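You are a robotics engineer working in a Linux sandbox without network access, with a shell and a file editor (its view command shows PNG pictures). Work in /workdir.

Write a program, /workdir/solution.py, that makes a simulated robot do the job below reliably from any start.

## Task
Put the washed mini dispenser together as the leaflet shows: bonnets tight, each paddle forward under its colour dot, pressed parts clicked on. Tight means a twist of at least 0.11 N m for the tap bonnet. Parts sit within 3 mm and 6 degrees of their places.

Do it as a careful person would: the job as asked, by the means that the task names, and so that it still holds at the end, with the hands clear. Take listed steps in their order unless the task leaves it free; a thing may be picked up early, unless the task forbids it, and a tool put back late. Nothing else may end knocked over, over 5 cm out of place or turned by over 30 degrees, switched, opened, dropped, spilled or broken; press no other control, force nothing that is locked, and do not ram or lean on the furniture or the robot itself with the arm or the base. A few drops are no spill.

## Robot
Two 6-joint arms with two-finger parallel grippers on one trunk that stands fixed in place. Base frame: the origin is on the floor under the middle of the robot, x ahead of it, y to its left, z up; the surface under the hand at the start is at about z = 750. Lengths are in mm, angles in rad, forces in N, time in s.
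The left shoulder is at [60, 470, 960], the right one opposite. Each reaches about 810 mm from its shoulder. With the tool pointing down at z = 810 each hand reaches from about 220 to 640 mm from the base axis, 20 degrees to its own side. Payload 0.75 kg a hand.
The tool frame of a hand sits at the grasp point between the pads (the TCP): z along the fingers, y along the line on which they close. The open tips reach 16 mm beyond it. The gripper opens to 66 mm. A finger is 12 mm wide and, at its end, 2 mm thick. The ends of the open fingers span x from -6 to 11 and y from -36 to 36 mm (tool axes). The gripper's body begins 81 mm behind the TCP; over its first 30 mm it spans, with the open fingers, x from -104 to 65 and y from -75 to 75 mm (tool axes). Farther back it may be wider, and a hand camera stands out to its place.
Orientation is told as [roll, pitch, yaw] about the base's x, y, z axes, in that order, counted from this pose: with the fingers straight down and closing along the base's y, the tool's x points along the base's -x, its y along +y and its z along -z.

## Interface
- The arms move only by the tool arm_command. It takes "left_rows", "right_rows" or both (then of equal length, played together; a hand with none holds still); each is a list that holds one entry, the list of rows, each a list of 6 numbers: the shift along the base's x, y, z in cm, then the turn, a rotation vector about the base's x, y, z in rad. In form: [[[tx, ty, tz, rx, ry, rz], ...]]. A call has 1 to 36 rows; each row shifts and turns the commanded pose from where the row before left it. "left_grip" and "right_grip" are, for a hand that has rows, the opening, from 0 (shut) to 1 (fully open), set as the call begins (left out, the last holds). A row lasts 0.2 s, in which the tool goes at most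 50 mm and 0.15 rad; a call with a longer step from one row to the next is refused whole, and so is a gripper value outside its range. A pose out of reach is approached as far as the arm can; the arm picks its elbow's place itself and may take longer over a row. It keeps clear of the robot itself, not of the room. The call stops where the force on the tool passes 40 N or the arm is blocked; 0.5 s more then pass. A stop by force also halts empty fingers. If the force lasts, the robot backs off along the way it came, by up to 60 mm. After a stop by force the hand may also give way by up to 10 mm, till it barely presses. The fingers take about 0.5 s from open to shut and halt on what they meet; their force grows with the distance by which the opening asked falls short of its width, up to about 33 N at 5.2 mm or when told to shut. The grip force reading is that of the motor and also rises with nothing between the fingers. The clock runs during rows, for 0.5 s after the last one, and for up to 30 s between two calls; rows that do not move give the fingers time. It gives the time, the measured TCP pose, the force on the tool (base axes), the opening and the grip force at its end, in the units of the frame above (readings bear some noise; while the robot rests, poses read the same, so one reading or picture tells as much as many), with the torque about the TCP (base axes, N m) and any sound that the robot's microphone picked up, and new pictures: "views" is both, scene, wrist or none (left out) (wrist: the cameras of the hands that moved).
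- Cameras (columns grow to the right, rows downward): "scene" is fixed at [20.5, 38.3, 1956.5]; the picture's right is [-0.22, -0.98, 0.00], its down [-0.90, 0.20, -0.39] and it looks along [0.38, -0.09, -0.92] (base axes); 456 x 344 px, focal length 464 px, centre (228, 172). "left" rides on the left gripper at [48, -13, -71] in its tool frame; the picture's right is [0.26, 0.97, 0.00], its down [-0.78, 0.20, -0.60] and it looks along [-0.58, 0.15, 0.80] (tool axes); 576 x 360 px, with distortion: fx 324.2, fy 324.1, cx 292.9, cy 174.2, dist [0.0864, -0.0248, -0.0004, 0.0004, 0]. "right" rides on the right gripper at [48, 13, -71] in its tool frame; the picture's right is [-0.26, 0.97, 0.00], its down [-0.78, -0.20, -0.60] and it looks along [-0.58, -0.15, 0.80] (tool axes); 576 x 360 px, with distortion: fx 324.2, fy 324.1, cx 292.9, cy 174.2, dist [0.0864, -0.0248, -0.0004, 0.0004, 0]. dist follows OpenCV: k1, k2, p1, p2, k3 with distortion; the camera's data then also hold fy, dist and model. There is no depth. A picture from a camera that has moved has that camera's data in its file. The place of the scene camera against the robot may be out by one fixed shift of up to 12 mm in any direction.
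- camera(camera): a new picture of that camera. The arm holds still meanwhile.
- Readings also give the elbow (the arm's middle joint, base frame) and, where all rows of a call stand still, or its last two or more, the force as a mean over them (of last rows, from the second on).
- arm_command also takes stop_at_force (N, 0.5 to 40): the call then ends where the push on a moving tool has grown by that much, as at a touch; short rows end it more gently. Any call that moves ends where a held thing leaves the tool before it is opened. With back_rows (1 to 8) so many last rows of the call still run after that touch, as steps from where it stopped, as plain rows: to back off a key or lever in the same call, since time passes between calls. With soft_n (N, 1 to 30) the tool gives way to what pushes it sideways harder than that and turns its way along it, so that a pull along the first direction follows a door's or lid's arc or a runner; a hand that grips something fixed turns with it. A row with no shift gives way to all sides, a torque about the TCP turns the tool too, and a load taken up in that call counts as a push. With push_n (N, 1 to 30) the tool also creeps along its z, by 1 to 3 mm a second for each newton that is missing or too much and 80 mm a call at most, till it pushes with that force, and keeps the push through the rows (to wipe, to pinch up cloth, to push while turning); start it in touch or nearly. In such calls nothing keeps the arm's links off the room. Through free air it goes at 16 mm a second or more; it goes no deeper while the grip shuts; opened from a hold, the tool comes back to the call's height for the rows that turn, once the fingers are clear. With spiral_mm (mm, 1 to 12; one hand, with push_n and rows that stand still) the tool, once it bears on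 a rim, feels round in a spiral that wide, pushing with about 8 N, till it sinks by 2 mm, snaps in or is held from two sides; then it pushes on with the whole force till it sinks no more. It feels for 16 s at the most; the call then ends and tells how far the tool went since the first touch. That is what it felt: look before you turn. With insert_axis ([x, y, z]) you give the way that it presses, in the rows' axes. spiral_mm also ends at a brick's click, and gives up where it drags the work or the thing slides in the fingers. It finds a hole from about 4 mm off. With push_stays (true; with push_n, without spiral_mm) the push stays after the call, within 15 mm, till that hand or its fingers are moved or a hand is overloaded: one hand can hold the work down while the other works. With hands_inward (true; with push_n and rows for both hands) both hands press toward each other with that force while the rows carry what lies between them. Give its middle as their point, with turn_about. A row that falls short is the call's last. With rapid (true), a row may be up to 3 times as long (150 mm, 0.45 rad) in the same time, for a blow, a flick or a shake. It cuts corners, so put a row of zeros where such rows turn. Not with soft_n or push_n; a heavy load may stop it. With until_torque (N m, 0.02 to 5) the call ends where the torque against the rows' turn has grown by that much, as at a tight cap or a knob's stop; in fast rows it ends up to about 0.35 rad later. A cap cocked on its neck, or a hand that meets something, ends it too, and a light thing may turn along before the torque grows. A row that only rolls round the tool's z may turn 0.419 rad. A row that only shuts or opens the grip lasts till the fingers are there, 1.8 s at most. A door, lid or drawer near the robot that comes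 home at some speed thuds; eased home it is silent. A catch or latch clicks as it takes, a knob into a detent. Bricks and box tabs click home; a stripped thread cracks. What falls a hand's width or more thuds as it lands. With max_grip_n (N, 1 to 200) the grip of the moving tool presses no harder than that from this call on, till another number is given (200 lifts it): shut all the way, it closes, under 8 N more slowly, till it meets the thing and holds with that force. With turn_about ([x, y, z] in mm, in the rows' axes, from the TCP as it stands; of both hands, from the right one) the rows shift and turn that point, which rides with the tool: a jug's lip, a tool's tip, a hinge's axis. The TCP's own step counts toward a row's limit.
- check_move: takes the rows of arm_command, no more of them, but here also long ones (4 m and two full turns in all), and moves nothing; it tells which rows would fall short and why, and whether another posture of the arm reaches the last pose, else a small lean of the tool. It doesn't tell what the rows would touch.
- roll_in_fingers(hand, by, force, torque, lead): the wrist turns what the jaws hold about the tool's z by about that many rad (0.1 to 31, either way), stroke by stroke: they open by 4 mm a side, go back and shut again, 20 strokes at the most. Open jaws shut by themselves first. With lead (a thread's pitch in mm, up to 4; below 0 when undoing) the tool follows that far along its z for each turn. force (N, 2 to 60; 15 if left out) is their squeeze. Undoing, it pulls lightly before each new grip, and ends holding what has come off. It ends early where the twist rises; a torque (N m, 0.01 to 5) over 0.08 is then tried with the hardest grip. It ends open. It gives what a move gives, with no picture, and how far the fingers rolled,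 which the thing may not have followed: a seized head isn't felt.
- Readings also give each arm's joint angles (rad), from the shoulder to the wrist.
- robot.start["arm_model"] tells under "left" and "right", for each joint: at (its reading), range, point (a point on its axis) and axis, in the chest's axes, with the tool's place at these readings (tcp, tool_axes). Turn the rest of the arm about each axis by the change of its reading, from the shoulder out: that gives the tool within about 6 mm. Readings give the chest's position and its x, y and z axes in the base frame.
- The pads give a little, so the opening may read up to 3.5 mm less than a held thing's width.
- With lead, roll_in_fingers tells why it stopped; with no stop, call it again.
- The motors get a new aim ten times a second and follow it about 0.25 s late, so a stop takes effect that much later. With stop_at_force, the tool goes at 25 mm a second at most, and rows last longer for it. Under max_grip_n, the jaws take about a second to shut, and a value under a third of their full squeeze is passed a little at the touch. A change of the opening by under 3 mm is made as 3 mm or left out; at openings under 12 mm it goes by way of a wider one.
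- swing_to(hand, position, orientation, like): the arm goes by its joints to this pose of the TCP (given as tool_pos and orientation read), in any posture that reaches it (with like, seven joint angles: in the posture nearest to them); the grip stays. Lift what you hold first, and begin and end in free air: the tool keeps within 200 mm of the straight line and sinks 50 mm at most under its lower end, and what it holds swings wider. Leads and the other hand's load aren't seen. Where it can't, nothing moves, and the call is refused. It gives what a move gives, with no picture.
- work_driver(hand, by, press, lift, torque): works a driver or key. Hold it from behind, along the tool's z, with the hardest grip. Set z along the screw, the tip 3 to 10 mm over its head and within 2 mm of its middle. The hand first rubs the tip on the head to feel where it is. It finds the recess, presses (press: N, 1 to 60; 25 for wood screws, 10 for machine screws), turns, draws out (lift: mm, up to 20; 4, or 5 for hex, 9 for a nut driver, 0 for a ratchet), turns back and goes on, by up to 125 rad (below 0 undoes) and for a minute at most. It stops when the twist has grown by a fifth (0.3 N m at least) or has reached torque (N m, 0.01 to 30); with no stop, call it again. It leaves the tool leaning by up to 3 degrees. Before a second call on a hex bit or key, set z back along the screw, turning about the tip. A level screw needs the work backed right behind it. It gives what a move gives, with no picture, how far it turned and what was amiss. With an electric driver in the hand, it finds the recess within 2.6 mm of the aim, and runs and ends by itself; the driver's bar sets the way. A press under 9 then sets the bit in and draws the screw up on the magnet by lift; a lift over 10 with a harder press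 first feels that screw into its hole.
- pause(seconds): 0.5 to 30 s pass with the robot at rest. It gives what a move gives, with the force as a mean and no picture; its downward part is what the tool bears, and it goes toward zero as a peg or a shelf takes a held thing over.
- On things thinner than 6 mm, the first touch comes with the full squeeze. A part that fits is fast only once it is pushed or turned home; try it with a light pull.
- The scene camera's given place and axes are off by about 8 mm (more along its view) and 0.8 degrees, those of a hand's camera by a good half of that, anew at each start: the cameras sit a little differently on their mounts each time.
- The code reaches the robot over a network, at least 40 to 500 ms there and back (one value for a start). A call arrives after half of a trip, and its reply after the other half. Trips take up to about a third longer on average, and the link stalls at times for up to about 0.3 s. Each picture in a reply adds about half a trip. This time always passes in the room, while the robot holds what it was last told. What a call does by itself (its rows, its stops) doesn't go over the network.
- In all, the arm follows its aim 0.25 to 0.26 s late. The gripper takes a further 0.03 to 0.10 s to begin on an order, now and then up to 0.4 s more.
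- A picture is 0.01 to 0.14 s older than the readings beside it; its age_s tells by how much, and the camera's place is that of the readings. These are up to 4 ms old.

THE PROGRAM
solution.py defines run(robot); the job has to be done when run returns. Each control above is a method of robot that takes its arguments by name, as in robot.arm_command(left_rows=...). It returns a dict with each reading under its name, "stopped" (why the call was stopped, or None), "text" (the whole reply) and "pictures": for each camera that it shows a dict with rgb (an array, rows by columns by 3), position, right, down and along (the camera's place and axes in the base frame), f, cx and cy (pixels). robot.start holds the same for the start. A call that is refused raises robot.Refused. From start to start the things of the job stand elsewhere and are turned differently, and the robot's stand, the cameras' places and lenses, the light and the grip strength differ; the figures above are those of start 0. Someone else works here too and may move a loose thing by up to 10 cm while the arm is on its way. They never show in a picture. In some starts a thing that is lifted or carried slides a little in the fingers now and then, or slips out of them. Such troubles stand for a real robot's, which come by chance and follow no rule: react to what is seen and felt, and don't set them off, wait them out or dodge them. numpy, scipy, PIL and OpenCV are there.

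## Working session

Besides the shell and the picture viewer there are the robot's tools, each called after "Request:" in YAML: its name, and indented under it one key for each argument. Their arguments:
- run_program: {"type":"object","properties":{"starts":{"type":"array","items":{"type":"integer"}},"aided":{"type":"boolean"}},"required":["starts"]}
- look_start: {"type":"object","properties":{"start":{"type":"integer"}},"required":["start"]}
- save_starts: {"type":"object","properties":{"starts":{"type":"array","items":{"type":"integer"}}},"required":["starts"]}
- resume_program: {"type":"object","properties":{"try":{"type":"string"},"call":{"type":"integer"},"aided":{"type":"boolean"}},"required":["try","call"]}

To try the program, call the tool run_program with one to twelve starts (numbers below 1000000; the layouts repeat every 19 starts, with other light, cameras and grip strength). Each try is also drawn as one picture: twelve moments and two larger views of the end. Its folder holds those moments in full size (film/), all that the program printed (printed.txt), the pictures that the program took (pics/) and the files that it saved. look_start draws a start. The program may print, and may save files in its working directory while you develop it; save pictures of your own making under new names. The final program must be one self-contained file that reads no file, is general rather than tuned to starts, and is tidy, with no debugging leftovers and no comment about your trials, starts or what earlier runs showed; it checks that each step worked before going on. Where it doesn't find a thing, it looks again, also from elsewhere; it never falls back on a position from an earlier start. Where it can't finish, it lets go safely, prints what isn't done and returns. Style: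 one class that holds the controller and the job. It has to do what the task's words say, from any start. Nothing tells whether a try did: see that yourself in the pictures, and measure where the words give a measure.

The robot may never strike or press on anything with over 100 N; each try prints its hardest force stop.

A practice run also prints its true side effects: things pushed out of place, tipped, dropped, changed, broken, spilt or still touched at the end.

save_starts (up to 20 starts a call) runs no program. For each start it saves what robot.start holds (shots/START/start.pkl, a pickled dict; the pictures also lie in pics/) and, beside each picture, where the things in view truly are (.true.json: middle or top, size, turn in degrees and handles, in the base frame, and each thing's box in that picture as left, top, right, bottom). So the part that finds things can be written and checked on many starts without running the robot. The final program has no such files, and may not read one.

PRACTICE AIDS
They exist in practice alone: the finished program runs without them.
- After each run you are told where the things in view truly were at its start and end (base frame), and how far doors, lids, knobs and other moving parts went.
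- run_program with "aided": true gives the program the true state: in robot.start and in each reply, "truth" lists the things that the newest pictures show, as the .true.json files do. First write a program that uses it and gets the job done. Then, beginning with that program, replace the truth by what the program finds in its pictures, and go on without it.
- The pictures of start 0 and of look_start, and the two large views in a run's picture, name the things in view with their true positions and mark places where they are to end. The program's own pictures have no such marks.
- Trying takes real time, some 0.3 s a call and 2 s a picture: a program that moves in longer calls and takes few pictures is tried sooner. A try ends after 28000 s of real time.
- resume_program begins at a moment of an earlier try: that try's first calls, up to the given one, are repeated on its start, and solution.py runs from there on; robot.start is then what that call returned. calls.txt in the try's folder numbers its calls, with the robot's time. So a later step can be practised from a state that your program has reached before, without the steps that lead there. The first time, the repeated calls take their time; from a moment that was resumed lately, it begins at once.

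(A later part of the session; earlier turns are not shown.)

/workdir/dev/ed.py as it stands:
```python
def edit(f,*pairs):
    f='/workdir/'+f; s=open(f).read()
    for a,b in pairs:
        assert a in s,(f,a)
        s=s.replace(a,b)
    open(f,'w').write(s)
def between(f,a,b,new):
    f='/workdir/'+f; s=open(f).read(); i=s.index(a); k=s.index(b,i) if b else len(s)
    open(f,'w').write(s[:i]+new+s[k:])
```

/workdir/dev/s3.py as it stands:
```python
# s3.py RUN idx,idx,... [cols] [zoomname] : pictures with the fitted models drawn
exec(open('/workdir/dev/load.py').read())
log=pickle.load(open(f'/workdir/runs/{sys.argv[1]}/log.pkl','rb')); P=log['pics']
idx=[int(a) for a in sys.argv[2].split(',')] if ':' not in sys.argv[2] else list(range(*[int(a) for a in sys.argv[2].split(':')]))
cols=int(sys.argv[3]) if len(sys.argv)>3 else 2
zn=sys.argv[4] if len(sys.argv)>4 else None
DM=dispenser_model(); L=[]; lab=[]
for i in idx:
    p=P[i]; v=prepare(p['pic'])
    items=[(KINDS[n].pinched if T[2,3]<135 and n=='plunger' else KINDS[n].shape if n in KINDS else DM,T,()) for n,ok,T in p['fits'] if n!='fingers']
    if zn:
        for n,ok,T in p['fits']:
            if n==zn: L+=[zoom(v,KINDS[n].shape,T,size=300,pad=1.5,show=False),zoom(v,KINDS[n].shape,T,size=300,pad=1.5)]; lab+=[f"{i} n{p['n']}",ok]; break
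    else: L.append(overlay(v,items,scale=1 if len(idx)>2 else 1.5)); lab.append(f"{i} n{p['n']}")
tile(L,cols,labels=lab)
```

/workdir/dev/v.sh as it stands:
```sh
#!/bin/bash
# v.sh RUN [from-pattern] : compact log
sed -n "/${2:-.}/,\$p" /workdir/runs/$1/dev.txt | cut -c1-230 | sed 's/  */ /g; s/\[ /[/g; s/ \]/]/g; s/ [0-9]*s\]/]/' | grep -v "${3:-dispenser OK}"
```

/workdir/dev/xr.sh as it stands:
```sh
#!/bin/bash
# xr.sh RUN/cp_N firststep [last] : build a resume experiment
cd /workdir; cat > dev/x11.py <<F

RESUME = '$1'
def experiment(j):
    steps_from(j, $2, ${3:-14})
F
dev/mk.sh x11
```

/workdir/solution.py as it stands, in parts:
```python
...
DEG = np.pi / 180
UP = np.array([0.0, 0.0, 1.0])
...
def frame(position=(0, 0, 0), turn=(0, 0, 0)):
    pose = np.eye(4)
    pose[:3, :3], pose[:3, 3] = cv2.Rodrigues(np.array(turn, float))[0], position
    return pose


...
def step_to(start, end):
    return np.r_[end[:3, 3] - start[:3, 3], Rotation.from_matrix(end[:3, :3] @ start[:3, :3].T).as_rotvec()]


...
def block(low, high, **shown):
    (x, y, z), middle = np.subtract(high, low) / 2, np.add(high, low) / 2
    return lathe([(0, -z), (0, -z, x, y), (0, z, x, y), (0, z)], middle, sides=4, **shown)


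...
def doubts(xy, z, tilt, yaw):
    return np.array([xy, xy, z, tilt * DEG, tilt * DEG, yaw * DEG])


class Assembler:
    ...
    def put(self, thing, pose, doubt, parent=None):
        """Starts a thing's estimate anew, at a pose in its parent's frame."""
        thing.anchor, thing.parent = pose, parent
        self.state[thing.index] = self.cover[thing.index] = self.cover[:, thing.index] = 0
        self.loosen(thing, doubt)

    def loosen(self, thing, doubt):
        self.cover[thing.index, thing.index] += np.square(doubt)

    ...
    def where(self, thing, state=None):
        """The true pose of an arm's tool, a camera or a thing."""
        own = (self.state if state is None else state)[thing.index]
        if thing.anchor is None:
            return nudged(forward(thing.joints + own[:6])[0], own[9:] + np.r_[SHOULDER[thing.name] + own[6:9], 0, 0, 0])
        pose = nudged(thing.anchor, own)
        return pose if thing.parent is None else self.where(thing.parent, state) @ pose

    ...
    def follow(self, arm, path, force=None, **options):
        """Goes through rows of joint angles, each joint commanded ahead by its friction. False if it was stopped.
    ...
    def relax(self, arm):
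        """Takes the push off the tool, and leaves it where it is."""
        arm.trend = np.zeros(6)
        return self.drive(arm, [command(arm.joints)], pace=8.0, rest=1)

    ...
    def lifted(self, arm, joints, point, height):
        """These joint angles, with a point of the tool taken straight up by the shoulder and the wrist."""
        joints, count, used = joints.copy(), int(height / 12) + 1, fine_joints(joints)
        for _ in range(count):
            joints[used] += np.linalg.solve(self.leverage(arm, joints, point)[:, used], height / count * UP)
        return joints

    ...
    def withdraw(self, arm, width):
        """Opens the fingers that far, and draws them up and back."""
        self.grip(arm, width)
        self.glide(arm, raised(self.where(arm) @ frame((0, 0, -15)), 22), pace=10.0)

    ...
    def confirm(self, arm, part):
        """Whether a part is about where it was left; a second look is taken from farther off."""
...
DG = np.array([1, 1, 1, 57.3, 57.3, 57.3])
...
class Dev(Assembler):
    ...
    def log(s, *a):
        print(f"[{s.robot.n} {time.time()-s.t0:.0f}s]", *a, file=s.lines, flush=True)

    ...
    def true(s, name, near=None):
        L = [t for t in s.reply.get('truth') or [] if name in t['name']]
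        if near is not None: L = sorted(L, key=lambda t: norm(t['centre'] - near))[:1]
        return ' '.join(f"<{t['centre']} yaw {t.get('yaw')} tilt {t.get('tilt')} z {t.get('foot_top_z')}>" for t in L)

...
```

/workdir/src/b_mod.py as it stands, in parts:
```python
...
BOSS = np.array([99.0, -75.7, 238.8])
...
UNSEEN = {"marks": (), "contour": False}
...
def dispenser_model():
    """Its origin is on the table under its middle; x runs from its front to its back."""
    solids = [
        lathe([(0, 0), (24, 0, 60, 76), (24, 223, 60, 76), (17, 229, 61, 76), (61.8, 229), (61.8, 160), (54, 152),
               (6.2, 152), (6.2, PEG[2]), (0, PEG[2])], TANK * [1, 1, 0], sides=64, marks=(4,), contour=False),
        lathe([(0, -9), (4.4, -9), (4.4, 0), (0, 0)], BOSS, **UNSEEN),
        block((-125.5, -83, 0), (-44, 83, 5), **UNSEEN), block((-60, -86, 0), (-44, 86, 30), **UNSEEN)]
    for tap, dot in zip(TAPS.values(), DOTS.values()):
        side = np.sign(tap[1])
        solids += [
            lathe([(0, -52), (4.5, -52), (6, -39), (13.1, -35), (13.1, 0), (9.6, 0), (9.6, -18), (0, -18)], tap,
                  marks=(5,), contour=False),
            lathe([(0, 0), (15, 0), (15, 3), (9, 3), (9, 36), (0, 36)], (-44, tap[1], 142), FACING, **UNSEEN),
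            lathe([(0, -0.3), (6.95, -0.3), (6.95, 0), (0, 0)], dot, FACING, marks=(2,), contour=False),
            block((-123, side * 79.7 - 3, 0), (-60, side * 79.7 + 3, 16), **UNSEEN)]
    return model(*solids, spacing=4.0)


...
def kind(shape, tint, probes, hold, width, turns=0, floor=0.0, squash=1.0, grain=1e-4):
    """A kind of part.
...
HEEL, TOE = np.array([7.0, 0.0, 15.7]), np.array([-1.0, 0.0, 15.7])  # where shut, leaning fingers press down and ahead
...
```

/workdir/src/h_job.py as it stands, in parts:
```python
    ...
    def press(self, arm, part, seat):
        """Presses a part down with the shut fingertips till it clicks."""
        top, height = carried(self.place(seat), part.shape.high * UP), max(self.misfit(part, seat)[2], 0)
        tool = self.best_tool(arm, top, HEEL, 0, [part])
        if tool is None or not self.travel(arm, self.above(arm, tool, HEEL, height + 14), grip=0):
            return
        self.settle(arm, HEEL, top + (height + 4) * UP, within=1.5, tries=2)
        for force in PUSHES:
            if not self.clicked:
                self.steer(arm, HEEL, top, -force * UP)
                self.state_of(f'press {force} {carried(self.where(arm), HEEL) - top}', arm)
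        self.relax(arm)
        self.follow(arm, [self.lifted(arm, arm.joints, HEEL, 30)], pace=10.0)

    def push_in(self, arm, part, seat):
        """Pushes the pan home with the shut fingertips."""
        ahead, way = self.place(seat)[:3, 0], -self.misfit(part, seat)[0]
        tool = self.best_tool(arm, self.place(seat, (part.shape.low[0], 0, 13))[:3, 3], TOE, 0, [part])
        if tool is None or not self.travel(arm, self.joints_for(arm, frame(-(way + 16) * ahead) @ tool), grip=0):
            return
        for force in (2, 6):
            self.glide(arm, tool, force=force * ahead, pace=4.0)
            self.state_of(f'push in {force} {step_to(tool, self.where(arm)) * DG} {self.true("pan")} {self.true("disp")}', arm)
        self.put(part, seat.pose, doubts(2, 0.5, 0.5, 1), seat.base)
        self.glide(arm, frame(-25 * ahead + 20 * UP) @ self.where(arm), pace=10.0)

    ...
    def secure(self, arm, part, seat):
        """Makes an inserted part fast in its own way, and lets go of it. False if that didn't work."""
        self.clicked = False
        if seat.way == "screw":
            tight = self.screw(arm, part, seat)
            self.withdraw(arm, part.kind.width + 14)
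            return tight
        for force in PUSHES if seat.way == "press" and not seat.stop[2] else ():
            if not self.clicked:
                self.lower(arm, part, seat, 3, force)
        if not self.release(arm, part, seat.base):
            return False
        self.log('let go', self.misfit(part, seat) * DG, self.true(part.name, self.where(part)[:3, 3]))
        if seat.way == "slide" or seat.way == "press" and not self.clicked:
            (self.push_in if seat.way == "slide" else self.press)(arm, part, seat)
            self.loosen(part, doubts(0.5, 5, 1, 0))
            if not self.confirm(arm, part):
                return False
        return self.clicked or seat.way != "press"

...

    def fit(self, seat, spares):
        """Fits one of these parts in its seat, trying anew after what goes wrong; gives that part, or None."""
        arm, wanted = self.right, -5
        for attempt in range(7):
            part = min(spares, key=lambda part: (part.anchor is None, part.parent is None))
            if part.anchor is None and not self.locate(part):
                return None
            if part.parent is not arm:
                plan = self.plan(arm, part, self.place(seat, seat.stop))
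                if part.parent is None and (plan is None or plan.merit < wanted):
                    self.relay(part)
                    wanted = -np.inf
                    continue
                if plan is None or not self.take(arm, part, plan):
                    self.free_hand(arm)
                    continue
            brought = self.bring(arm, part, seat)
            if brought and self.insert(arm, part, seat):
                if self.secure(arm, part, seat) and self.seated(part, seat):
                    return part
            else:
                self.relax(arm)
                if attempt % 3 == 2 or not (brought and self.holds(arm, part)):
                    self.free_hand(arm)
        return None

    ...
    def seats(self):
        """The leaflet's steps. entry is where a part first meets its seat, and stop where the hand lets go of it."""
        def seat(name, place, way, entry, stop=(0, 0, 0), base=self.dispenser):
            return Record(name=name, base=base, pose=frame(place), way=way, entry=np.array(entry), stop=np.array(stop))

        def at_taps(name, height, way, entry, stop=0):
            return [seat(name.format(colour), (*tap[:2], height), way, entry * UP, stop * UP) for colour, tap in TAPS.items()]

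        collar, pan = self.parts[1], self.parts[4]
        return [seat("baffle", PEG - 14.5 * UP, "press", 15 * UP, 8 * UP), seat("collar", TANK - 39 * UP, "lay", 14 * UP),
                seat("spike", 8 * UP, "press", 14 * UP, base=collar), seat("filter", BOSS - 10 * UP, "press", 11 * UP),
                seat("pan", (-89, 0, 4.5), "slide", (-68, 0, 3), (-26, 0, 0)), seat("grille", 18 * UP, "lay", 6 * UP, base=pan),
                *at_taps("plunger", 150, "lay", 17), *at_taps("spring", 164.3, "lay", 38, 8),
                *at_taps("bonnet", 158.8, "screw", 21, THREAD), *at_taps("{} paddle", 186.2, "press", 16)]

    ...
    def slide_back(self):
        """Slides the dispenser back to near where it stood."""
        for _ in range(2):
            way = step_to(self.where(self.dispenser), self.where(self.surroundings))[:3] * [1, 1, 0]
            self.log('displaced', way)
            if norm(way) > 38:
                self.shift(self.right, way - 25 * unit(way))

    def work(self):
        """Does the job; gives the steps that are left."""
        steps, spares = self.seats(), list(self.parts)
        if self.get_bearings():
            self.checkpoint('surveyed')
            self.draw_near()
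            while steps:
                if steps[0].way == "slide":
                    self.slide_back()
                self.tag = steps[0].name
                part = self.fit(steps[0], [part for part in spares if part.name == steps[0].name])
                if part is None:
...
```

```bash
cd /workdir; dev/v.sh 026_start3 . "dispenser OK\|route\|NO None"
```

```text
[179] STEP 3 filter
[179] plan right filter None
[179] plan left filter lean 0 here 3.5 there 3.7 q [-1.12 0.91 1.07 0. 1.19 -0.03]
[179] plan right filter None
[182] pic 0 left filter OK share 1.00 n 92 surprise 2.0 step [-0.31 1.04 0.76 -0. 0.04 0.02]
[184] at grasp [0.74 0.37 -0.98 -0.13 -0.31 0.02]
[185] width 18.6 33.7
[187] pic 1 left filter OK share 1.00 n 89 surprise 0.6 step [0.14 -0.4 0.24 0.41 0.29 -0.02]
[187] spin merit 3.6461635844939666
[189] set F [0.4 -0.9 3.2] w 18.6 q3 1.07 lag [0. 25. 0. -3. 5. 0.] part [1.08 -1.31 5.06 -0.71 -0.12 0.33] Tz 0.01 <[294.0, -22.0, 765.0] yaw -176.0 tilt 1 z [755.0, 776.0]> 
[190] set F [-6.9 12.9 10.2] w 18.6 q3 1.06 lag [-0. 30. 5. 0. -11. 0.] part [0.16 0.6 -0.66 -0.09 0.17 0.33] Tz 0.0 <[293.0, -20.0, 760.0] yaw -176.0 tilt 1 z [750.0, 770.0]> 
[194] pic 2 left filter OK share 0.98 n 96 surprise 0.5 step [-0.66 -0.52 0.09 -0.29 0.38 0.27]
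[195] plan right filter lean 38 here 1.8 there 3.3 q [0.65 0.55 1.1 0.04 0.86 -0.11]
[197] pic 3 right filter OK share 0.91 n 93 surprise 1.3 step [-0.25 0.85 -0.14 -0.08 -0.11 -0.4]
[197] pic 3 right pan OK share 0.89 n 143 surprise 0.6 step [-0.46 0.01 -0.12 -0.03 -0.12 -0.05]
[197] pic 3 right grille OK share 0.92 n 86 surprise 1.1 step [-0.34 0.03 -0.25 -0.08 0.01 0.11]
[197] pic 3 right plunger OK share 0.86 n 59 surprise 0.6 step [0.04 -0.1 0. -0.02 -0.03 -0.12]
[197] pic 3 right spring OK share 0.90 n 20 surprise 0.7 step [-0.05 -0.14 -0.03 0.03 -0.03 -0.05]
[201] at grasp [0.36 0.75 0.52 -0.24 0.25 0.5]
[202] width 18.6 32.5
[204] pic 4 right filter OK share 0.95 n 94 surprise 1.6 step [-0.01 0.9 -0.82 -0.49 0.04 -0.12]
[204] spin merit 3.5823662382091146
[207] pic 5 right filter OK share 0.91 n 94 surprise 1.7 step [0.05 0.07 -0.46 -0.39 0.09 0.08]
[207] seen F [-3.1 -2.5 -0.4] w 18.6 q3 1.04 lag [1. 12. 8. -2. 2. -1.] part [1.3 0.7 33.98 -2.26 -2.22 -0.08] Tz -0.01 <[562.0, -85.0, 1022.0] yaw -108.0 tilt 2 z [1012.0, 1033.0]> 
[210] pic 6 right filter OK share 0.89 n 96 surprise 0.5 step [0.02 0.03 -0.06 -0.11 -0.09 -0.03]
[210] seen F [-4.1 -3.3 0.] w 18.6 q3 1.03 lag [-1. 16. 0. -3. 0. -2.] part [-0.41 1.37 12.85 -0.19 -0.53 -0.17] Tz 0.02 <[560.0, -85.0, 1001.0] yaw -108.0 tilt 1 z [991.0, 1011.0]> 
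[215] settled F [-0.8 -1. -0.4] w 18.6 q3 1.03 lag [0. 8. 0. 0. 6. 0.] part [0.57 0.55 12.99 -0.5 -0.27 -0.16] Tz 0.05 <[561.0, -85.0, 1001.0] yaw -107.0 tilt 1 z [991.0, 1011.0]> 
[216] lower 8 0 F [-3.4 -2.7 -1.1] w 18.6 q3 1.03 lag [0. 23. 0. -2. 0. 0.] part [-0.54 0.02 5.67 0.34 0.34 -0.17] Tz -0.04 <[560.0, -86.0, 993.0] yaw -108.0 tilt 2 z [983.0, 1004.0]> 
[217] lower 8 0.0 F [-7.7 -6.8 0.7] w 18.6 q3 1.03 lag [2. 26. 0. -2. 1. 0.] part [0.27 -0.46 3.25 0.55 0.36 0.07] Tz -0.01 <[561.0, -86.0, 991.0] yaw -108.0 tilt 2 z [981.0, 1002.0]> 
[218] lower 8 0.0 F [-1.6 -1.1 4.7] w 18.6 q3 1.03 lag [2. 26. 0. -3. 2. 4.] part [0.45 -0.11 3.48 0.68 0.05 0.13] Tz 0.01 <[561.0, -85.0, 991.0] yaw -108.0 tilt 2 z [981.0, 1002.0]> 
[219] lower 8 2.5 F [-2.8 -1.3 7.1] w 18.6 q3 1.03 lag [0. 31. 5. 0. 2. -0.] part [0.63 0.05 2.64 0.72 0.09 0.13] Tz -0.02 <[561.0, -86.0, 991.0] yaw -108.0 tilt 2 z [981.0, 1002.0]> 
[220] lower 8 5.0 F [3.6 3.6 14.2] w 18.6 q3 1.03 lag [1. 38. 6. 0. 14. -0.] part [1.46 -0.06 2.7 0.59 -0.03 0.07] Tz -0.01 <[561.0, -86.0, 991.0] yaw -108.0 tilt 2 z [981.0, 1002.0]> 
[221] lower 8 7.5 F [4.5 3.5 15.8] w 18.6 q3 1.03 lag [-0. 45. 9. 4. 14. -0.] part [0.93 -0.05 1.86 0.75 -0.04 0.07] Tz -0.03 <[561.0, -86.0, 991.0] yaw -108.0 tilt 2 z [981.0, 1001.0]> 
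[222] lower 3 6 F [2. 0.2 12.1] w 18.6 q3 1.03 lag [0. 40. 11. 1. 7. -0.] part [0.33 0.39 2.64 0.95 -0.17 0.06] Tz -0.01 <[561.0, -86.0, 991.0] yaw -108.0 tilt 2 z [981.0, 1002.0]> 
[223] >> heard: snap
[223] lower 3 13 F [-6.6 -5.9 13.3] w 18.6 q3 1.03 lag [2. 60. 17. -0. 17. 2.] part [1.04 -0.7 2.21 0.95 -0.08 0.04] Tz 0.0 <[561.0, -86.0, 990.0] yaw -108.0 tilt 2 z [980.0, 1001.0]> 
[227] pic 7 right filter OK share 0.96 n 94 surprise 0.6 step [-0.57 -0.96 0.84 -0.5 0.12 0.05]
[227] let go [0.93 0.14 0.99 -0.41 -0.31 -0.16] <[561.0, -86.0, 990.0] yaw -108.0 tilt 0 z [980.0, 1000.0]>
[227] misfit filter [0.93 0.14 0.99 -0.41 -0.31 -0.16] <[561.0, -86.0, 990.0] yaw -108.0 tilt 0 z [980.0, 1000.0]> <[466.0, -3.0, 870.0] yaw -94.0 tilt 0 z [750.0, 989.0]>
[227] CHECKPOINT done 3 filter 227
[227] STEP 4 pan
[227] displaced [-0.88 0.98 -0.]
[227] displaced [-0.88 0.98 -0.]
[227] plan right pan lean 0 here 3.2 there 3.2 q [1.07 0.91 1.05 -0.02 1.21 -0.44]
[229] pic 8 right pan OK share 0.98 n 299 surprise 1.4 step [-0.17 -0.37 0.31 0.08 0.26 0.07]
[233] at grasp [0.98 0.72 -0.28 -0.06 -0.2 0.36]
[234] width 1.9 33.0
[236] pic 9 right pan OK share 0.93 n 59 surprise 0.4 step [0.06 -0.11 0.11 -0.1 -0.48 0.26]
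[236] spin merit 3.244063363457874
[238] pic 10 right pan OK share 0.63 n 59 surprise 2.2 step [0.16 0.24 -0.09 0.16 -0.28 0.08]
[238] pic 10 right pan OK share 0.91 n 64 surprise 3.4 step [-0.19 -1.8 2.37 -0.75 -1.69 -1.47]
[238] pic 10 right pan OK share 0.90 n 63 surprise 1.3 step [-0.35 -1.99 2.39 -0.47 -1.87 -1.35]
[238] seen F [-4.1 -8.8 1.3] w 1.9 q3 1.17 lag [-2. 19. -7. -4. -2. 1.] part [-69.79 0.42 23.42 -2.29 -0.33 -0.1] Tz -0.01 <[308.0, 8.0, 790.0] yaw -94.0 tilt 1 z [778.0, 803.0]> 
[241] pic 11 right pan OK share 0.91 n 64 surprise 1.0 step [-0.06 -0.05 -0. -0.11 -0.23 -0.07]
[241] seen F [-0.9 -1.4 3.1] w 1.9 q3 1.15 lag [-0. 23. -1. -5. 2. 2.] part [-68.24 0.76 8.4 -0.53 -0.17 0.03] Tz 0.02 <[310.0, 8.0, 775.0] yaw -94.0 tilt 3 z [762.0, 789.0]> 
[246] settled F [-0.8 -3.2 0.4] w 1.9 q3 1.15 lag [0. 9. 2. 0. -7. 0.] part [-68.68 -0.34 5.15 -0.4 0.15 0.03] Tz 0.0 <[309.0, 7.0, 772.0] yaw -94.0 tilt 3 z [758.0, 785.0]> 
[247] slid F [-8.6 -12.3 2.] w 1.9 q3 1.02 lag [-3. 23. -8. -3. 3. -3.] part [-27.4 -0.06 3.25 -0.28 0.09 -0.04] Tz -0.04 <[350.0, 5.0, 771.0] yaw -94.0 tilt 2 z [758.0, 784.0]> 
[248] lower 8 0 F [-4.2 -7.3 4.2] w 1.9 q3 1.01 lag [0. 26. 4. -3. -8. 0.] part [-26.27 0.76 2.77 -0.5 0.01 0.02] Tz 0.02 <[351.0, 5.0, 770.0] yaw -94.0 tilt 1 z [758.0, 783.0]> 
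[249] lower 8 2.5 F [-3.9 -7.1 7.1] w 1.9 q3 1.01 lag [-0. 32. 2. -2. 3. -2.] part [-25.75 0.79 1.7 -0.62 0.01 -0.07] Tz -0.03 <[352.0, 5.0, 770.0] yaw -94.0 tilt 0 z [758.0, 782.0]> 
[253] pic 12 right pan OK share 0.99 n 299 surprise 0.9 step [-0.47 0.72 -2.06 0.09 0.49 0.25]
[253] let go [-25.18 0.13 3.66 0.55 -0.06 0.06] <[352.0, 5.0, 770.0] yaw -94.0 tilt 0 z [758.0, 782.0]>
[253] tool merit 4.447557364756683 [1.16 0.84 1.24 -0.44 0.98 1.4] 21.0
[255] push in 2 [-1.57 1.99 -0.8 0.15 0.12 -0.13] <[377.0, 3.0, 770.0] yaw -94.0 tilt 0 z [758.0, 782.0]> <[466.0, -3.0, 870.0] yaw -94.0 tilt 0 z [750.0, 989.0]> F [-7.6 -11. 2.] w 0.0 q3 1.24 lag [-13. 17. -2. -
[256] push in 6 [-1.65 0.39 -0.44 0.25 0.25 -0.2] <[377.0, 3.0, 770.0] yaw -94.0 tilt 0 z [758.0, 782.0]> <[466.0, -3.0, 870.0] yaw -94.0 tilt 0 z [750.0, 989.0]> F [-2. 14.3 -4.1] w 0.0 q3 1.25 lag [-24. -22. 2. -20. 
[258] pic 13 right pan OK share 0.87 n 327 surprise 2.4 step [-1.69 3.93 -5.4 -1.61 0.15 0.13]
[258] misfit pan [-2.55 -1.54 5.95 -1.6 0.15 -0.12] <[377.0, 3.0, 770.0] yaw -94.0 tilt 0 z [758.0, 782.0]> <[466.0, -3.0, 870.0] yaw -94.0 tilt 0 z [750.0, 989.0]>
[258] plan right pan None
[258] plan right pan None
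[258] FAILED 4
```

```bash
cd /workdir; python3 dev/s3.py 026_start3 10,11,12,13 2; ls runs/026_start3 runs/026_start3/film
```

```text
runs/026_start3:
calls.txt
cp_227.pkl
dev.txt
film
film.png
log.pkl
pics
printed.txt
solution.py

runs/026_start3/film:
00_378s.png
01_398s.png
02_422s.png
03_446s.png
04_470s.png
05_495s.png
06_551s.png
07_586s.png
08_618s.png
09_663s.png
10_701s.png
11_713s.png
```

View /workdir/tmp/a.png

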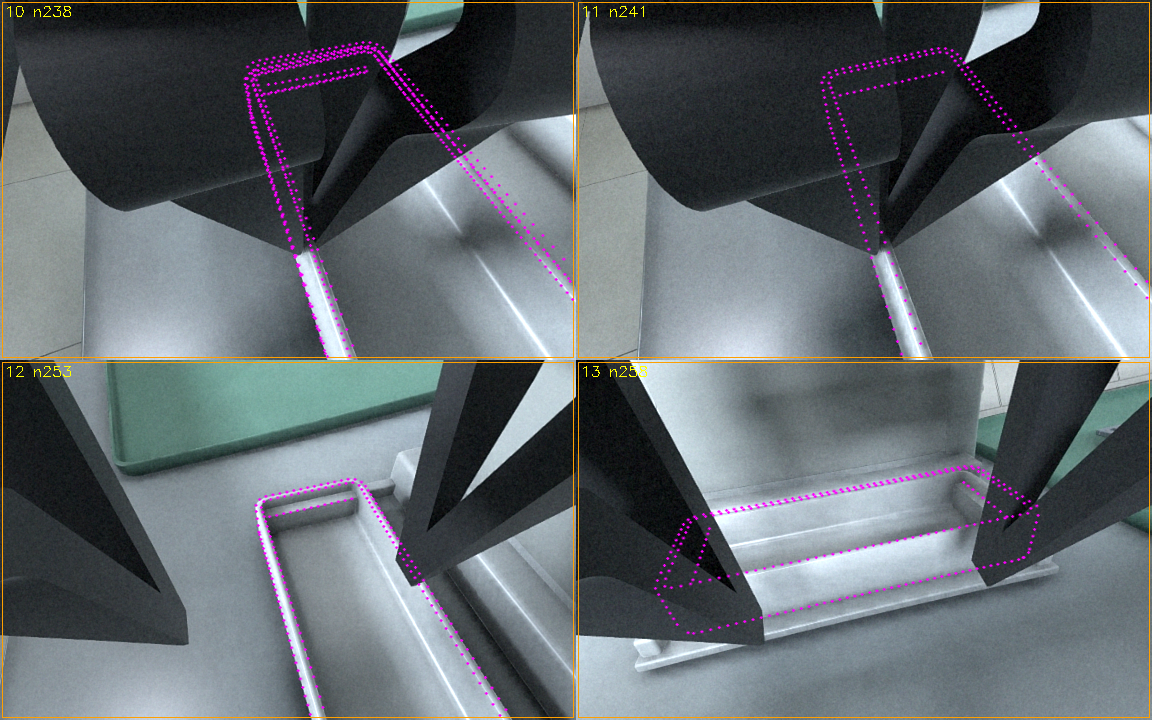

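View /workdir/runs/026_start3/film.png

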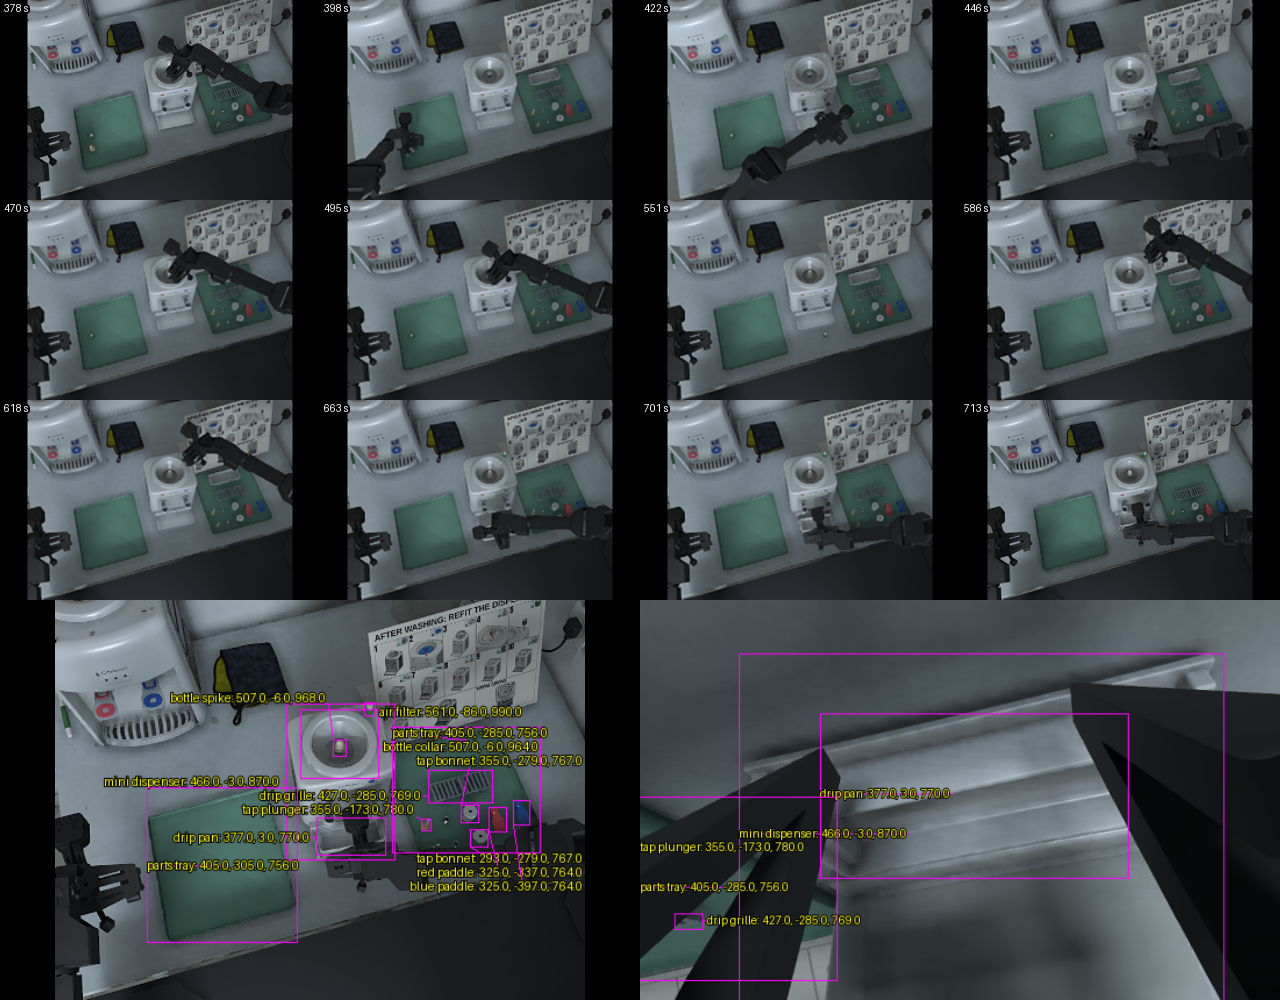

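```bash
cd /workdir; cat > tmp/e.py <<'F'
exec(open('/workdir/dev/ed.py').read())
edit('src/h_job.py',('seat("filter", BOSS - 10 * UP, "press", 11 * UP)','seat("filter", BOSS - 8.8 * UP, "press", 10 * UP)'),
('seat("pan", (-89, 0, 4.5), "slide", (-68, 0, 3), (-26, 0, 0))','seat("pan", (-89.2, 0, 8), "slide", (-68, 0, 3), (-26, 0, 0))'),
("""        self.relax(arm)
        self.follow(arm, [self.lifted(arm, arm.joints, HEEL, 30)], pace=10.0)
""","""        self.relax(arm)
        self.loosen(part, doubts(0.5, 5, 1, 0))
        self.follow(arm, [self.lifted(arm, arm.joints, HEEL, 30)], pace=10.0)
"""),
("""        self.put(part, seat.pose, doubts(2, 0.5, 0.5, 1), seat.base)
""","""        short = min(step_to(tool, self.where(arm))[:3] @ ahead + 1, 0)
        self.put(part, seat.pose @ frame((short, 0, 0)), doubts(1.5, 0.5, 0.5, 1), seat.base)
"""))
between('src/h_job.py','        if seat.way == "slide" or seat.way == "press" and not self.clicked:','    def fit(','''        for _ in range(2):
            if seat.way == "lay" or self.seated(part, seat) or norm(self.misfit(part, seat)[1:2 if seat.way == "slide" else None:-1]) > 5:
                break
            (self.push_in if seat.way == "slide" else self.press)(arm, part, seat)
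            if not self.confirm(arm, part):
                return False
        return self.seated(part, seat)

    def seated(self, part, seat):
        """Whether a part shows in its seat. A click is needed where one is due; it vouches for the last millimetres."""
        misfit = self.misfit(part, seat)
        self.log('misfit', part.name, misfit * DG, self.true(part.name, self.where(part)[:3, 3]), self.true('disp'))
        slack = 2 if seat.way == "press" or part.name == "spring" else 1
        return ((self.clicked or seat.way != "press") and norm(misfit[:3]) < 2.8 * slack
                and norm(misfit[3:5]) < 5 * slack * DEG and abs(misfit[5]) < 4.5 * DEG)

''')
edit('src/h_job.py',("""            if seat.way == "lay" or self.seated(part, seat) or norm(self.misfit(part, seat)[1:2 if seat.way == "slide" else None:-1]) > 5:
""","""            astray = norm(self.misfit(part, seat)[:2] * [seat.way == "press", 1]) > 5
            if seat.way == "lay" or astray or self.seated(part, seat):
"""),("if self.secure(arm, part, seat) and self.seated(part, seat):","if self.secure(arm, part, seat):"),
("""            self.withdraw(arm, part.kind.width + 14)
            return tight
""","""            self.withdraw(arm, part.kind.width + 14)
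            return tight and self.seated(part, seat)
"""))
edit('src/b_mod.py',("block((-125.5, -83, 0), (-44, 83, 5), **UNSEEN)","block((-125.5, -83, 0), (-44, 83, 7), **UNSEEN)"))
F
python3 tmp/e.py; dev/xr.sh 026_start3/cp_227 4 ; sed -i 's/for attempt in range(7)/for attempt in range(3)/' solution.py; for n in $(seq 0 18); do echo $n $(grep -c . tmp/dry$n.txt) $(grep "FAILED\|FINISHED\|total\|Error" tmp/dry$n.txt); done
```

```text
0 80 experiment(j); print('total',j.calls,j.rows,time.time()-t) AttributeError: 'types.SimpleNamespace' object has no attribute 'dist'
1 70 experiment(j); print('total',j.calls,j.rows,time.time()-t) AttributeError: 'types.SimpleNamespace' object has no attribute 'dist'
2 80 experiment(j); print('total',j.calls,j.rows,time.time()-t) AttributeError: 'types.SimpleNamespace' object has no attribute 'dist'
3 80 experiment(j); print('total',j.calls,j.rows,time.time()-t) AttributeError: 'types.SimpleNamespace' object has no attribute 'dist'
4 70 experiment(j); print('total',j.calls,j.rows,time.time()-t) AttributeError: 'types.SimpleNamespace' object has no attribute 'dist'
5 70 experiment(j); print('total',j.calls,j.rows,time.time()-t) AttributeError: 'types.SimpleNamespace' object has no attribute 'dist'
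6 103 FAILED 1 total 195 1335 33.46271371841431
7 55 FAILED 1 total 77 654 14.586070537567139
8 82 FAILED 0 total 150 1023 28.510942459106445
9 70 experiment(j); print('total',j.calls,j.rows,time.time()-t) AttributeError: 'types.SimpleNamespace' object has no attribute 'dist'
10 55 FAILED 1 total 77 646 15.889159917831421
11 70 experiment(j); print('total',j.calls,j.rows,time.time()-t) AttributeError: 'types.SimpleNamespace' object has no attribute 'dist'
12 61 FAILED 1 total 92 797 12.681049823760986
13 70 experiment(j); print('total',j.calls,j.rows,time.time()-t) AttributeError: 'types.SimpleNamespace' object has no attribute 'dist'
14 80 experiment(j); print('total',j.calls,j.rows,time.time()-t) AttributeError: 'types.SimpleNamespace' object has no attribute 'dist'
15 70 experiment(j); print('total',j.calls,j.rows,time.time()-t) AttributeError: 'types.SimpleNamespace' object has no attribute 'dist'
16 55 FAILED 1 total 77 655 17.721620798110962
17 80 experiment(j); print('total',j.calls,j.rows,time.time()-t) AttributeError: 'types.SimpleNamespace' object has no attribute 'dist'
18 80 experiment(j); print('total',j.calls,j.rows,time.time()-t) AttributeError: 'types.SimpleNamespace' object has no attribute 'dist'
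```

Request:
resume_program:
  try: "026_start3"
  call: 227
  aided: true

```text
start 3: the program ran to its end; ended at 859 s after 76 calls; force stops 0; side effects: none; picture: runs/027_start3/film.png
truly, at the start (base frame, mm): mini dispenser middle [466.0, -3.0, 870.0], turned -94.0 degrees; bottle collar middle [350.0, 260.0, 778.0], turned -90.0 degrees; tap plunger middle [293.0, -173.0, 780.0], turned -90.0 degrees; tap spring middle [293.0, -223.0, 763.0], turned -90.0 degrees; tap plunger middle [355.0, -173.0, 780.0], turned -90.0 degrees; tap spring middle [355.0, -223.0, 763.0], turned -90.0 degrees; drip pan middle [513.0, -285.0, 766.0], turned -90.0 degrees; drip grille middle [427.0, -285.0, 769.0], turned -90.0 degrees; tank baffle middle [510.0, 465.0, 770.0], turned 167.0 degrees; bottle spike middle [345.0, 395.0, 773.0], turned -90.0 degrees; air filter middle [401.0, 386.0, 764.0], turned -128.0 degrees; tap bonnet middle [293.0, -279.0, 767.0], turned -90.0 degrees; red paddle middle [325.0, -337.0, 764.0], turned -90.0 degrees; tap bonnet middle [355.0, -279.0, 767.0], turned -90.0 degrees; blue paddle middle [325.0, -397.0, 764.0], turned -90.0 degrees; parts tray middle [405.0, -285.0, 756.0], turned -90.0 degrees
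truly, at the end (base frame, mm): mini dispenser middle [481.0, -3.0, 870.0], turned -95.0 degrees; bottle collar middle [520.0, -6.0, 964.0], turned 137.0 degrees; tap plunger middle [293.0, -173.0, 780.0], turned -90.0 degrees; tap spring middle [293.0, -223.0, 763.0], turned -90.0 degrees; tap plunger middle [355.0, -173.0, 780.0], turned -90.0 degrees; drip pan middle [362.0, 2.0, 770.0], turned -122.0 degrees; drip grille middle [427.0, -285.0, 769.0], turned -90.0 degrees; bottle spike middle [520.0, -6.0, 968.0], turned -63.0 degrees; air filter middle [575.0, -87.0, 990.0], turned -109.0 degrees; tap bonnet middle [293.0, -279.0, 767.0], turned -90.0 degrees; red paddle middle [325.0, -337.0, 764.0], turned -90.0 degrees; tap bonnet middle [355.0, -279.0, 767.0], turned -90.0 degrees; blue paddle middle [325.0, -397.0, 764.0], turned -90.0 degrees; parts tray middle [405.0, 305.0, 756.0], turned -90.0 degrees; parts tray middle [405.0, -285.0, 756.0], turned -90.0 degrees; dispenser plug middle [670.0, -625.0, 930.0], turned 180.0 degrees
truly, parts that move: blue cold water paddle turns from 0 (shut) to 20 (open) degrees: -0 at the start, -0 to -0 on the way, -0 at the end; red hot water paddle turns from 0 (shut) to 20 (open) degrees: -0 at the start, -0 to -0 on the way, -0 at the end
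calls 303 pics 30 real 313
```

```bash
cd /workdir; dev/v.sh 027_start3 . "dispenser OK\|route\|NO None"; tail -22 tmp/dry7.txt; tail -12 tmp/dry8.txt
```

```text
[227] STEP 4 pan
[227] displaced [-0.88 0.98 -0.]
[227] displaced [-0.88 0.98 -0.]
[227] plan right pan lean 0 here 3.2 there 3.2 q [1.07 0.91 1.05 -0.02 1.21 -0.44]
[229] pic 0 right pan OK share 0.99 n 305 surprise 1.5 step [-0.31 -0.6 -0.23 0.12 0.22 0.04]
[233] at grasp [0.08 0.35 -0.06 -0.13 0.14 0.18]
[234] width 1.9 33.0
[236] pic 1 right pan OK share 0.93 n 59 surprise 0.5 step [0.14 -0.1 0.07 0.25 0.21 0.65]
[236] spin merit 3.3646351489431705
[238] pic 2 right pan OK share 0.88 n 59 surprise 0.2 step [0.02 -0.02 0.02 0.01 0.03 0.02]
[238] seen F [-1.4 -2.8 1.8] w 1.9 q3 1.18 lag [-2. 21. -4. -3. -3. 4.] part [-67.81 1.25 28.46 -0.14 -0.61 0.07] Tz 0.03 <[310.0, 9.0, 799.0] yaw -94.0 tilt 1 z [786.0, 812.0]> 
[241] pic 3 right pan OK share 0.95 n 59 surprise 0.1 step [0. 0.01 -0.02 -0.08 0.03 0.01]
[241] seen F [-2.9 -6.7 1.4] w 1.9 q3 1.19 lag [0. 19. -1. 0. -11. 0.] part [-69.25 -2.56 6.16 0.18 0.1 -0.08] Tz 0.02 <[308.0, 5.0, 776.0] yaw -94.0 tilt 0 z [763.0, 788.0]> 
[242] settled F [1.3 3. -0.1] w 1.9 q3 1.19 lag [-0. 6. 1. 0. -1. -2.] part [-68.27 0.02 5.2 -0.06 -0.54 -0.19] Tz -0.03 <[309.0, 7.0, 775.0] yaw -94.0 tilt 1 z [762.0, 788.0]> 
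[243] slid F [-14.1 -7.2 1.6] w 4.1 q3 1.08 lag [-26. 24. -11. -28. 7. -34.] part [-46.25 7.89 2.48 1.12 -1.17 -1.51] Tz -0.57 <[331.0, 8.0, 773.0] yaw -107.0 tilt 1 z [760.0, 785.0]> 
[244] lower 8 0 F [-8. 3.4 4.7] w 4.3 q3 1.08 lag [-26. 25. 1. -22. -5. -17.] part [-41.78 6.84 1.32 1.98 -2.04 -3.88] Tz -0.44 <[335.0, 6.0, 771.0] yaw -110.0 tilt 1 z [758.0, 784.0]> 
[248] pic 4 right pan OK share 0.66 n 280 surprise 3.7 step [-1. -4.78 1.47 -0.79 -5.53 2.07]
[248] let go [-44.54 3.67 -1.97 -2.98 0.51 -9.67] <[331.0, 7.0, 769.0] yaw -108.0 tilt 8 z [750.0, 787.0]>
[248] misfit pan [-44.54 3.67 -1.97 -2.98 0.51 -9.67] <[331.0, 7.0, 769.0] yaw -108.0 tilt 8 z [750.0, 787.0]> <[466.0, -3.0, 870.0] yaw -94.0 tilt 0 z [750.0, 989.0]>
[248] tool merit 4.450770363044928 [1.16 0.83 1.25 -0.44 0.98 1.39] 21.0
[250] push in 2 [-25.43 10.1 -1.78 0.21 1.31 1.38] <[354.0, 4.0, 770.0] yaw -122.0 tilt 0 z [758.0, 782.0]> <[473.0, -2.0, 870.0] yaw -95.0 tilt 0 z [750.0, 989.0]> F [-21. -10.3 5.] w 0.0 q3 1.25 lag [-52. 24. 
[251] push in 6 [-16.53 9.61 -0.65 0.58 0.8 1.29] <[362.0, 3.0, 770.0] yaw -121.0 tilt 1 z [758.0, 783.0]> <[481.0, -3.0, 870.0] yaw -95.0 tilt 0 z [750.0, 989.0]> F [-22.2 -9.4 5.1] w 0.0 q3 1.24 lag [-52. 20. 
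[253] pic 5 right pan NO share 0.37 n 315 surprise 1.0 step [-1.21 0.08 -0.57 -0.24 -0.11 0.05]
[255] pic 6 right pan NO share 0.32 n 340 surprise 1.2 step [-2. -0.19 0.19 0.09 0.09 0.06]
[255] pic 6 right pan NO share 0.36 n 346 surprise 1.7 step [-2.87 -1.21 -1.69 -0.28 0.3 0.77]
[255] pic 6 right pan NO share 0.54 n 375 surprise 5.0 step [-19.88 9.72 -1.08 -10.33 -1.59 2.23]
[265] pic 11 right grille OK share 0.90 n 226 surprise 0.9 step [-0.01 -0.53 -0.19 0.12 0.05 -0.04]
[265] pic 11 right spring OK share 0.90 n 39 surprise 0.6 step [0.07 -0.02 0.13 -0.17 0.22 0.16]
[267] pic 12 right grille OK share 0.91 n 138 surprise 1.1 step [-0.03 0.53 -0.08 -0.12 -0.04 0.04]
[267] pic 12 right plunger OK share 0.96 n 53 surprise 0.8 step [-0.19 0.01 0.28 -0.08 -0.02 0.01]
[267] pic 12 right plunger OK share 1.00 n 50 surprise 0.5 step [-0.04 0.04 0.03 -0.05 0.02 0.02]
[267] pic 12 right spring OK share 0.83 n 29 surprise 0.3 step [-0. 0.02 0.03 -0.01 -0.1 -0.07]
[267] pic 12 right spring OK share 0.90 n 30 surprise 0.7 step [-0.04 -0.19 0.61 -0.29 -0.21 -0.15]
[267] pic 12 right bonnet OK share 0.98 n 96 surprise 0.3 step [-0.03 0.02 -0.05 0.05 -0.01 -0.01]
[267] pic 12 right bonnet OK share 0.98 n 96 surprise 0.5 step [-0.01 0.06 0.04 -0.04 0.01 0.01]
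[269] pic 13 right grille OK share 0.83 n 157 surprise 0.7 step [0.32 -0.17 0.25 0.08 0.04 -0.]
[269] pic 13 right plunger OK share 0.93 n 45 surprise 1.0 step [0.1 -0.22 -0.22 -0.01 0.02 -0.05]
[269] pic 13 right spring OK share 0.70 n 27 surprise 0.6 step [-0.08 0.02 0.06 -0.03 -0.11 -0.09]
[269] pic 13 right bonnet OK share 0.96 n 56 surprise 0.4 step [0.03 -0.04 -0.05 -0. -0.02 0.]
[269] pic 13 right bonnet OK share 0.96 n 74 surprise 0.4 step [-0.01 -0.03 -0.04 -0.02 -0.04 -0.01]
[269] pic 13 right red paddle OK share 0.97 n 73 surprise 0.5 step [-0.08 -0.09 -0.1 0.16 -0.21 0.01]
[269] pic 13 right blue paddle OK share 0.95 n 80 surprise 0.9 step [0.17 -0.14 -0.57 0.42 0.33 0.3]
[271] pic 14 right grille OK share 0.88 n 190 surprise 1.3 step [0.48 -0.56 -0. 0.12 0.08 0.06]
[271] pic 14 right spring OK share 0.80 n 30 surprise 0.5 step [-0.02 0.08 0.12 -0.15 -0.05 -0.01]
[271] pic 14 right bonnet OK share 0.99 n 102 surprise 1.1 step [0.13 0.03 -0.29 -0.03 -0.01 0.04]
[271] pic 14 right bonnet OK share 0.92 n 91 surprise 0.8 step [0.05 -0.05 0.01 -0.03 -0.01 -0.01]
[271] pic 14 right red paddle OK share 0.95 n 66 surprise 1.1 step [-0.1 0.09 0.11 -0.21 -0.27 0.15]
[273] pic 15 right plunger OK share 0.98 n 61 surprise 0.5 step [-0.01 -0.15 -0.08 0.01 0.08 0.05]
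[275] pic 16 right bonnet OK share 0.97 n 98 surprise 1.3 step [-0.04 -0.8 -0.34 0.04 0.02 -0.07]
[283] pic 20 right plunger OK share 1.00 n 50 surprise 0.3 step [0.02 -0.16 0.19 -0.01 -0. -0.01]
[283] pic 20 right plunger OK share 1.00 n 49 surprise 0.6 step [-0.09 -0. -0.11 -0.02 0.02 0.05]
[283] pic 20 right spring OK share 0.65 n 26 surprise 0.1 step [0. 0.01 0.02 0.01 0. 0.]
[283] pic 20 right spring OK share 0.81 n 27 surprise 0.2 step [-0.01 -0.04 0.16 -0.06 -0.11 -0.07]
[283] pic 20 right bonnet OK share 0.99 n 84 surprise 0.4 step [0.07 -0.03 0. 0.05 0.01 0.03]
[283] pic 20 right bonnet OK share 0.95 n 77 surprise 0.3 step [0.02 -0.02 0.02 0.01 0.01 0.]
[283] pic 20 right blue paddle OK share 0.85 n 96 surprise 2.8 step [-0.53 -0.01 1.31 -0.84 -1.24 -0.62]
[303] FAILED 4
    tool merit 5.455214704352834 [0.76 0.62 1.06 0.   1.03 0.  ] 25.000000000000004
    route 24.642208774300677 [12.36  3.27]
    misfit baffle [ 0.12  0.1  -0.    0.    0.    0.04]  
    STEP 1 collar
    plan right collar None
    plan left collar lean 0 here 4.0 there 3.4 q [-1.14  0.88  1.11 -0.    1.15  0.9 ]
    plan right collar None
    route 789.139849659154 [12.75 20.  ]
    route 623.8443205884715 [20. 20.]
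    at grasp [-0.  0.  0.  0.  0. -0.]
    width 18.6 0.1
    spin merit 3.3708861155859617
    route inf [20.    4.58]
    route 630.2817727411838 [20. 20.]
    plan right collar None
    plan right collar None
    plan right collar None
    plan right collar None
    plan right collar None
    plan right collar None
    FAILED 1
total 77 654 14.586070537567139
    spin merit 2.464836743465349
    route 13.175234608155701 [10.82  7.55]
    plan right baffle lean 25 here 2.5 there 1.3 q [ 0.77  0.79  0.76  0.    1.16 -0.01]
    route 15.273503047895208 [12.14 20.  ]
    at grasp [ 0. -0. -0. -0.  0. -0.]
    width 17.0 0.0
    spin merit 1.1425293212443006
    route inf [10.82 13.45]
    spin merit 2.4648367434653498
    route 13.175234607804587 [10.82  7.55]
    FAILED 0
total 150 1023 28.510942459106445
```

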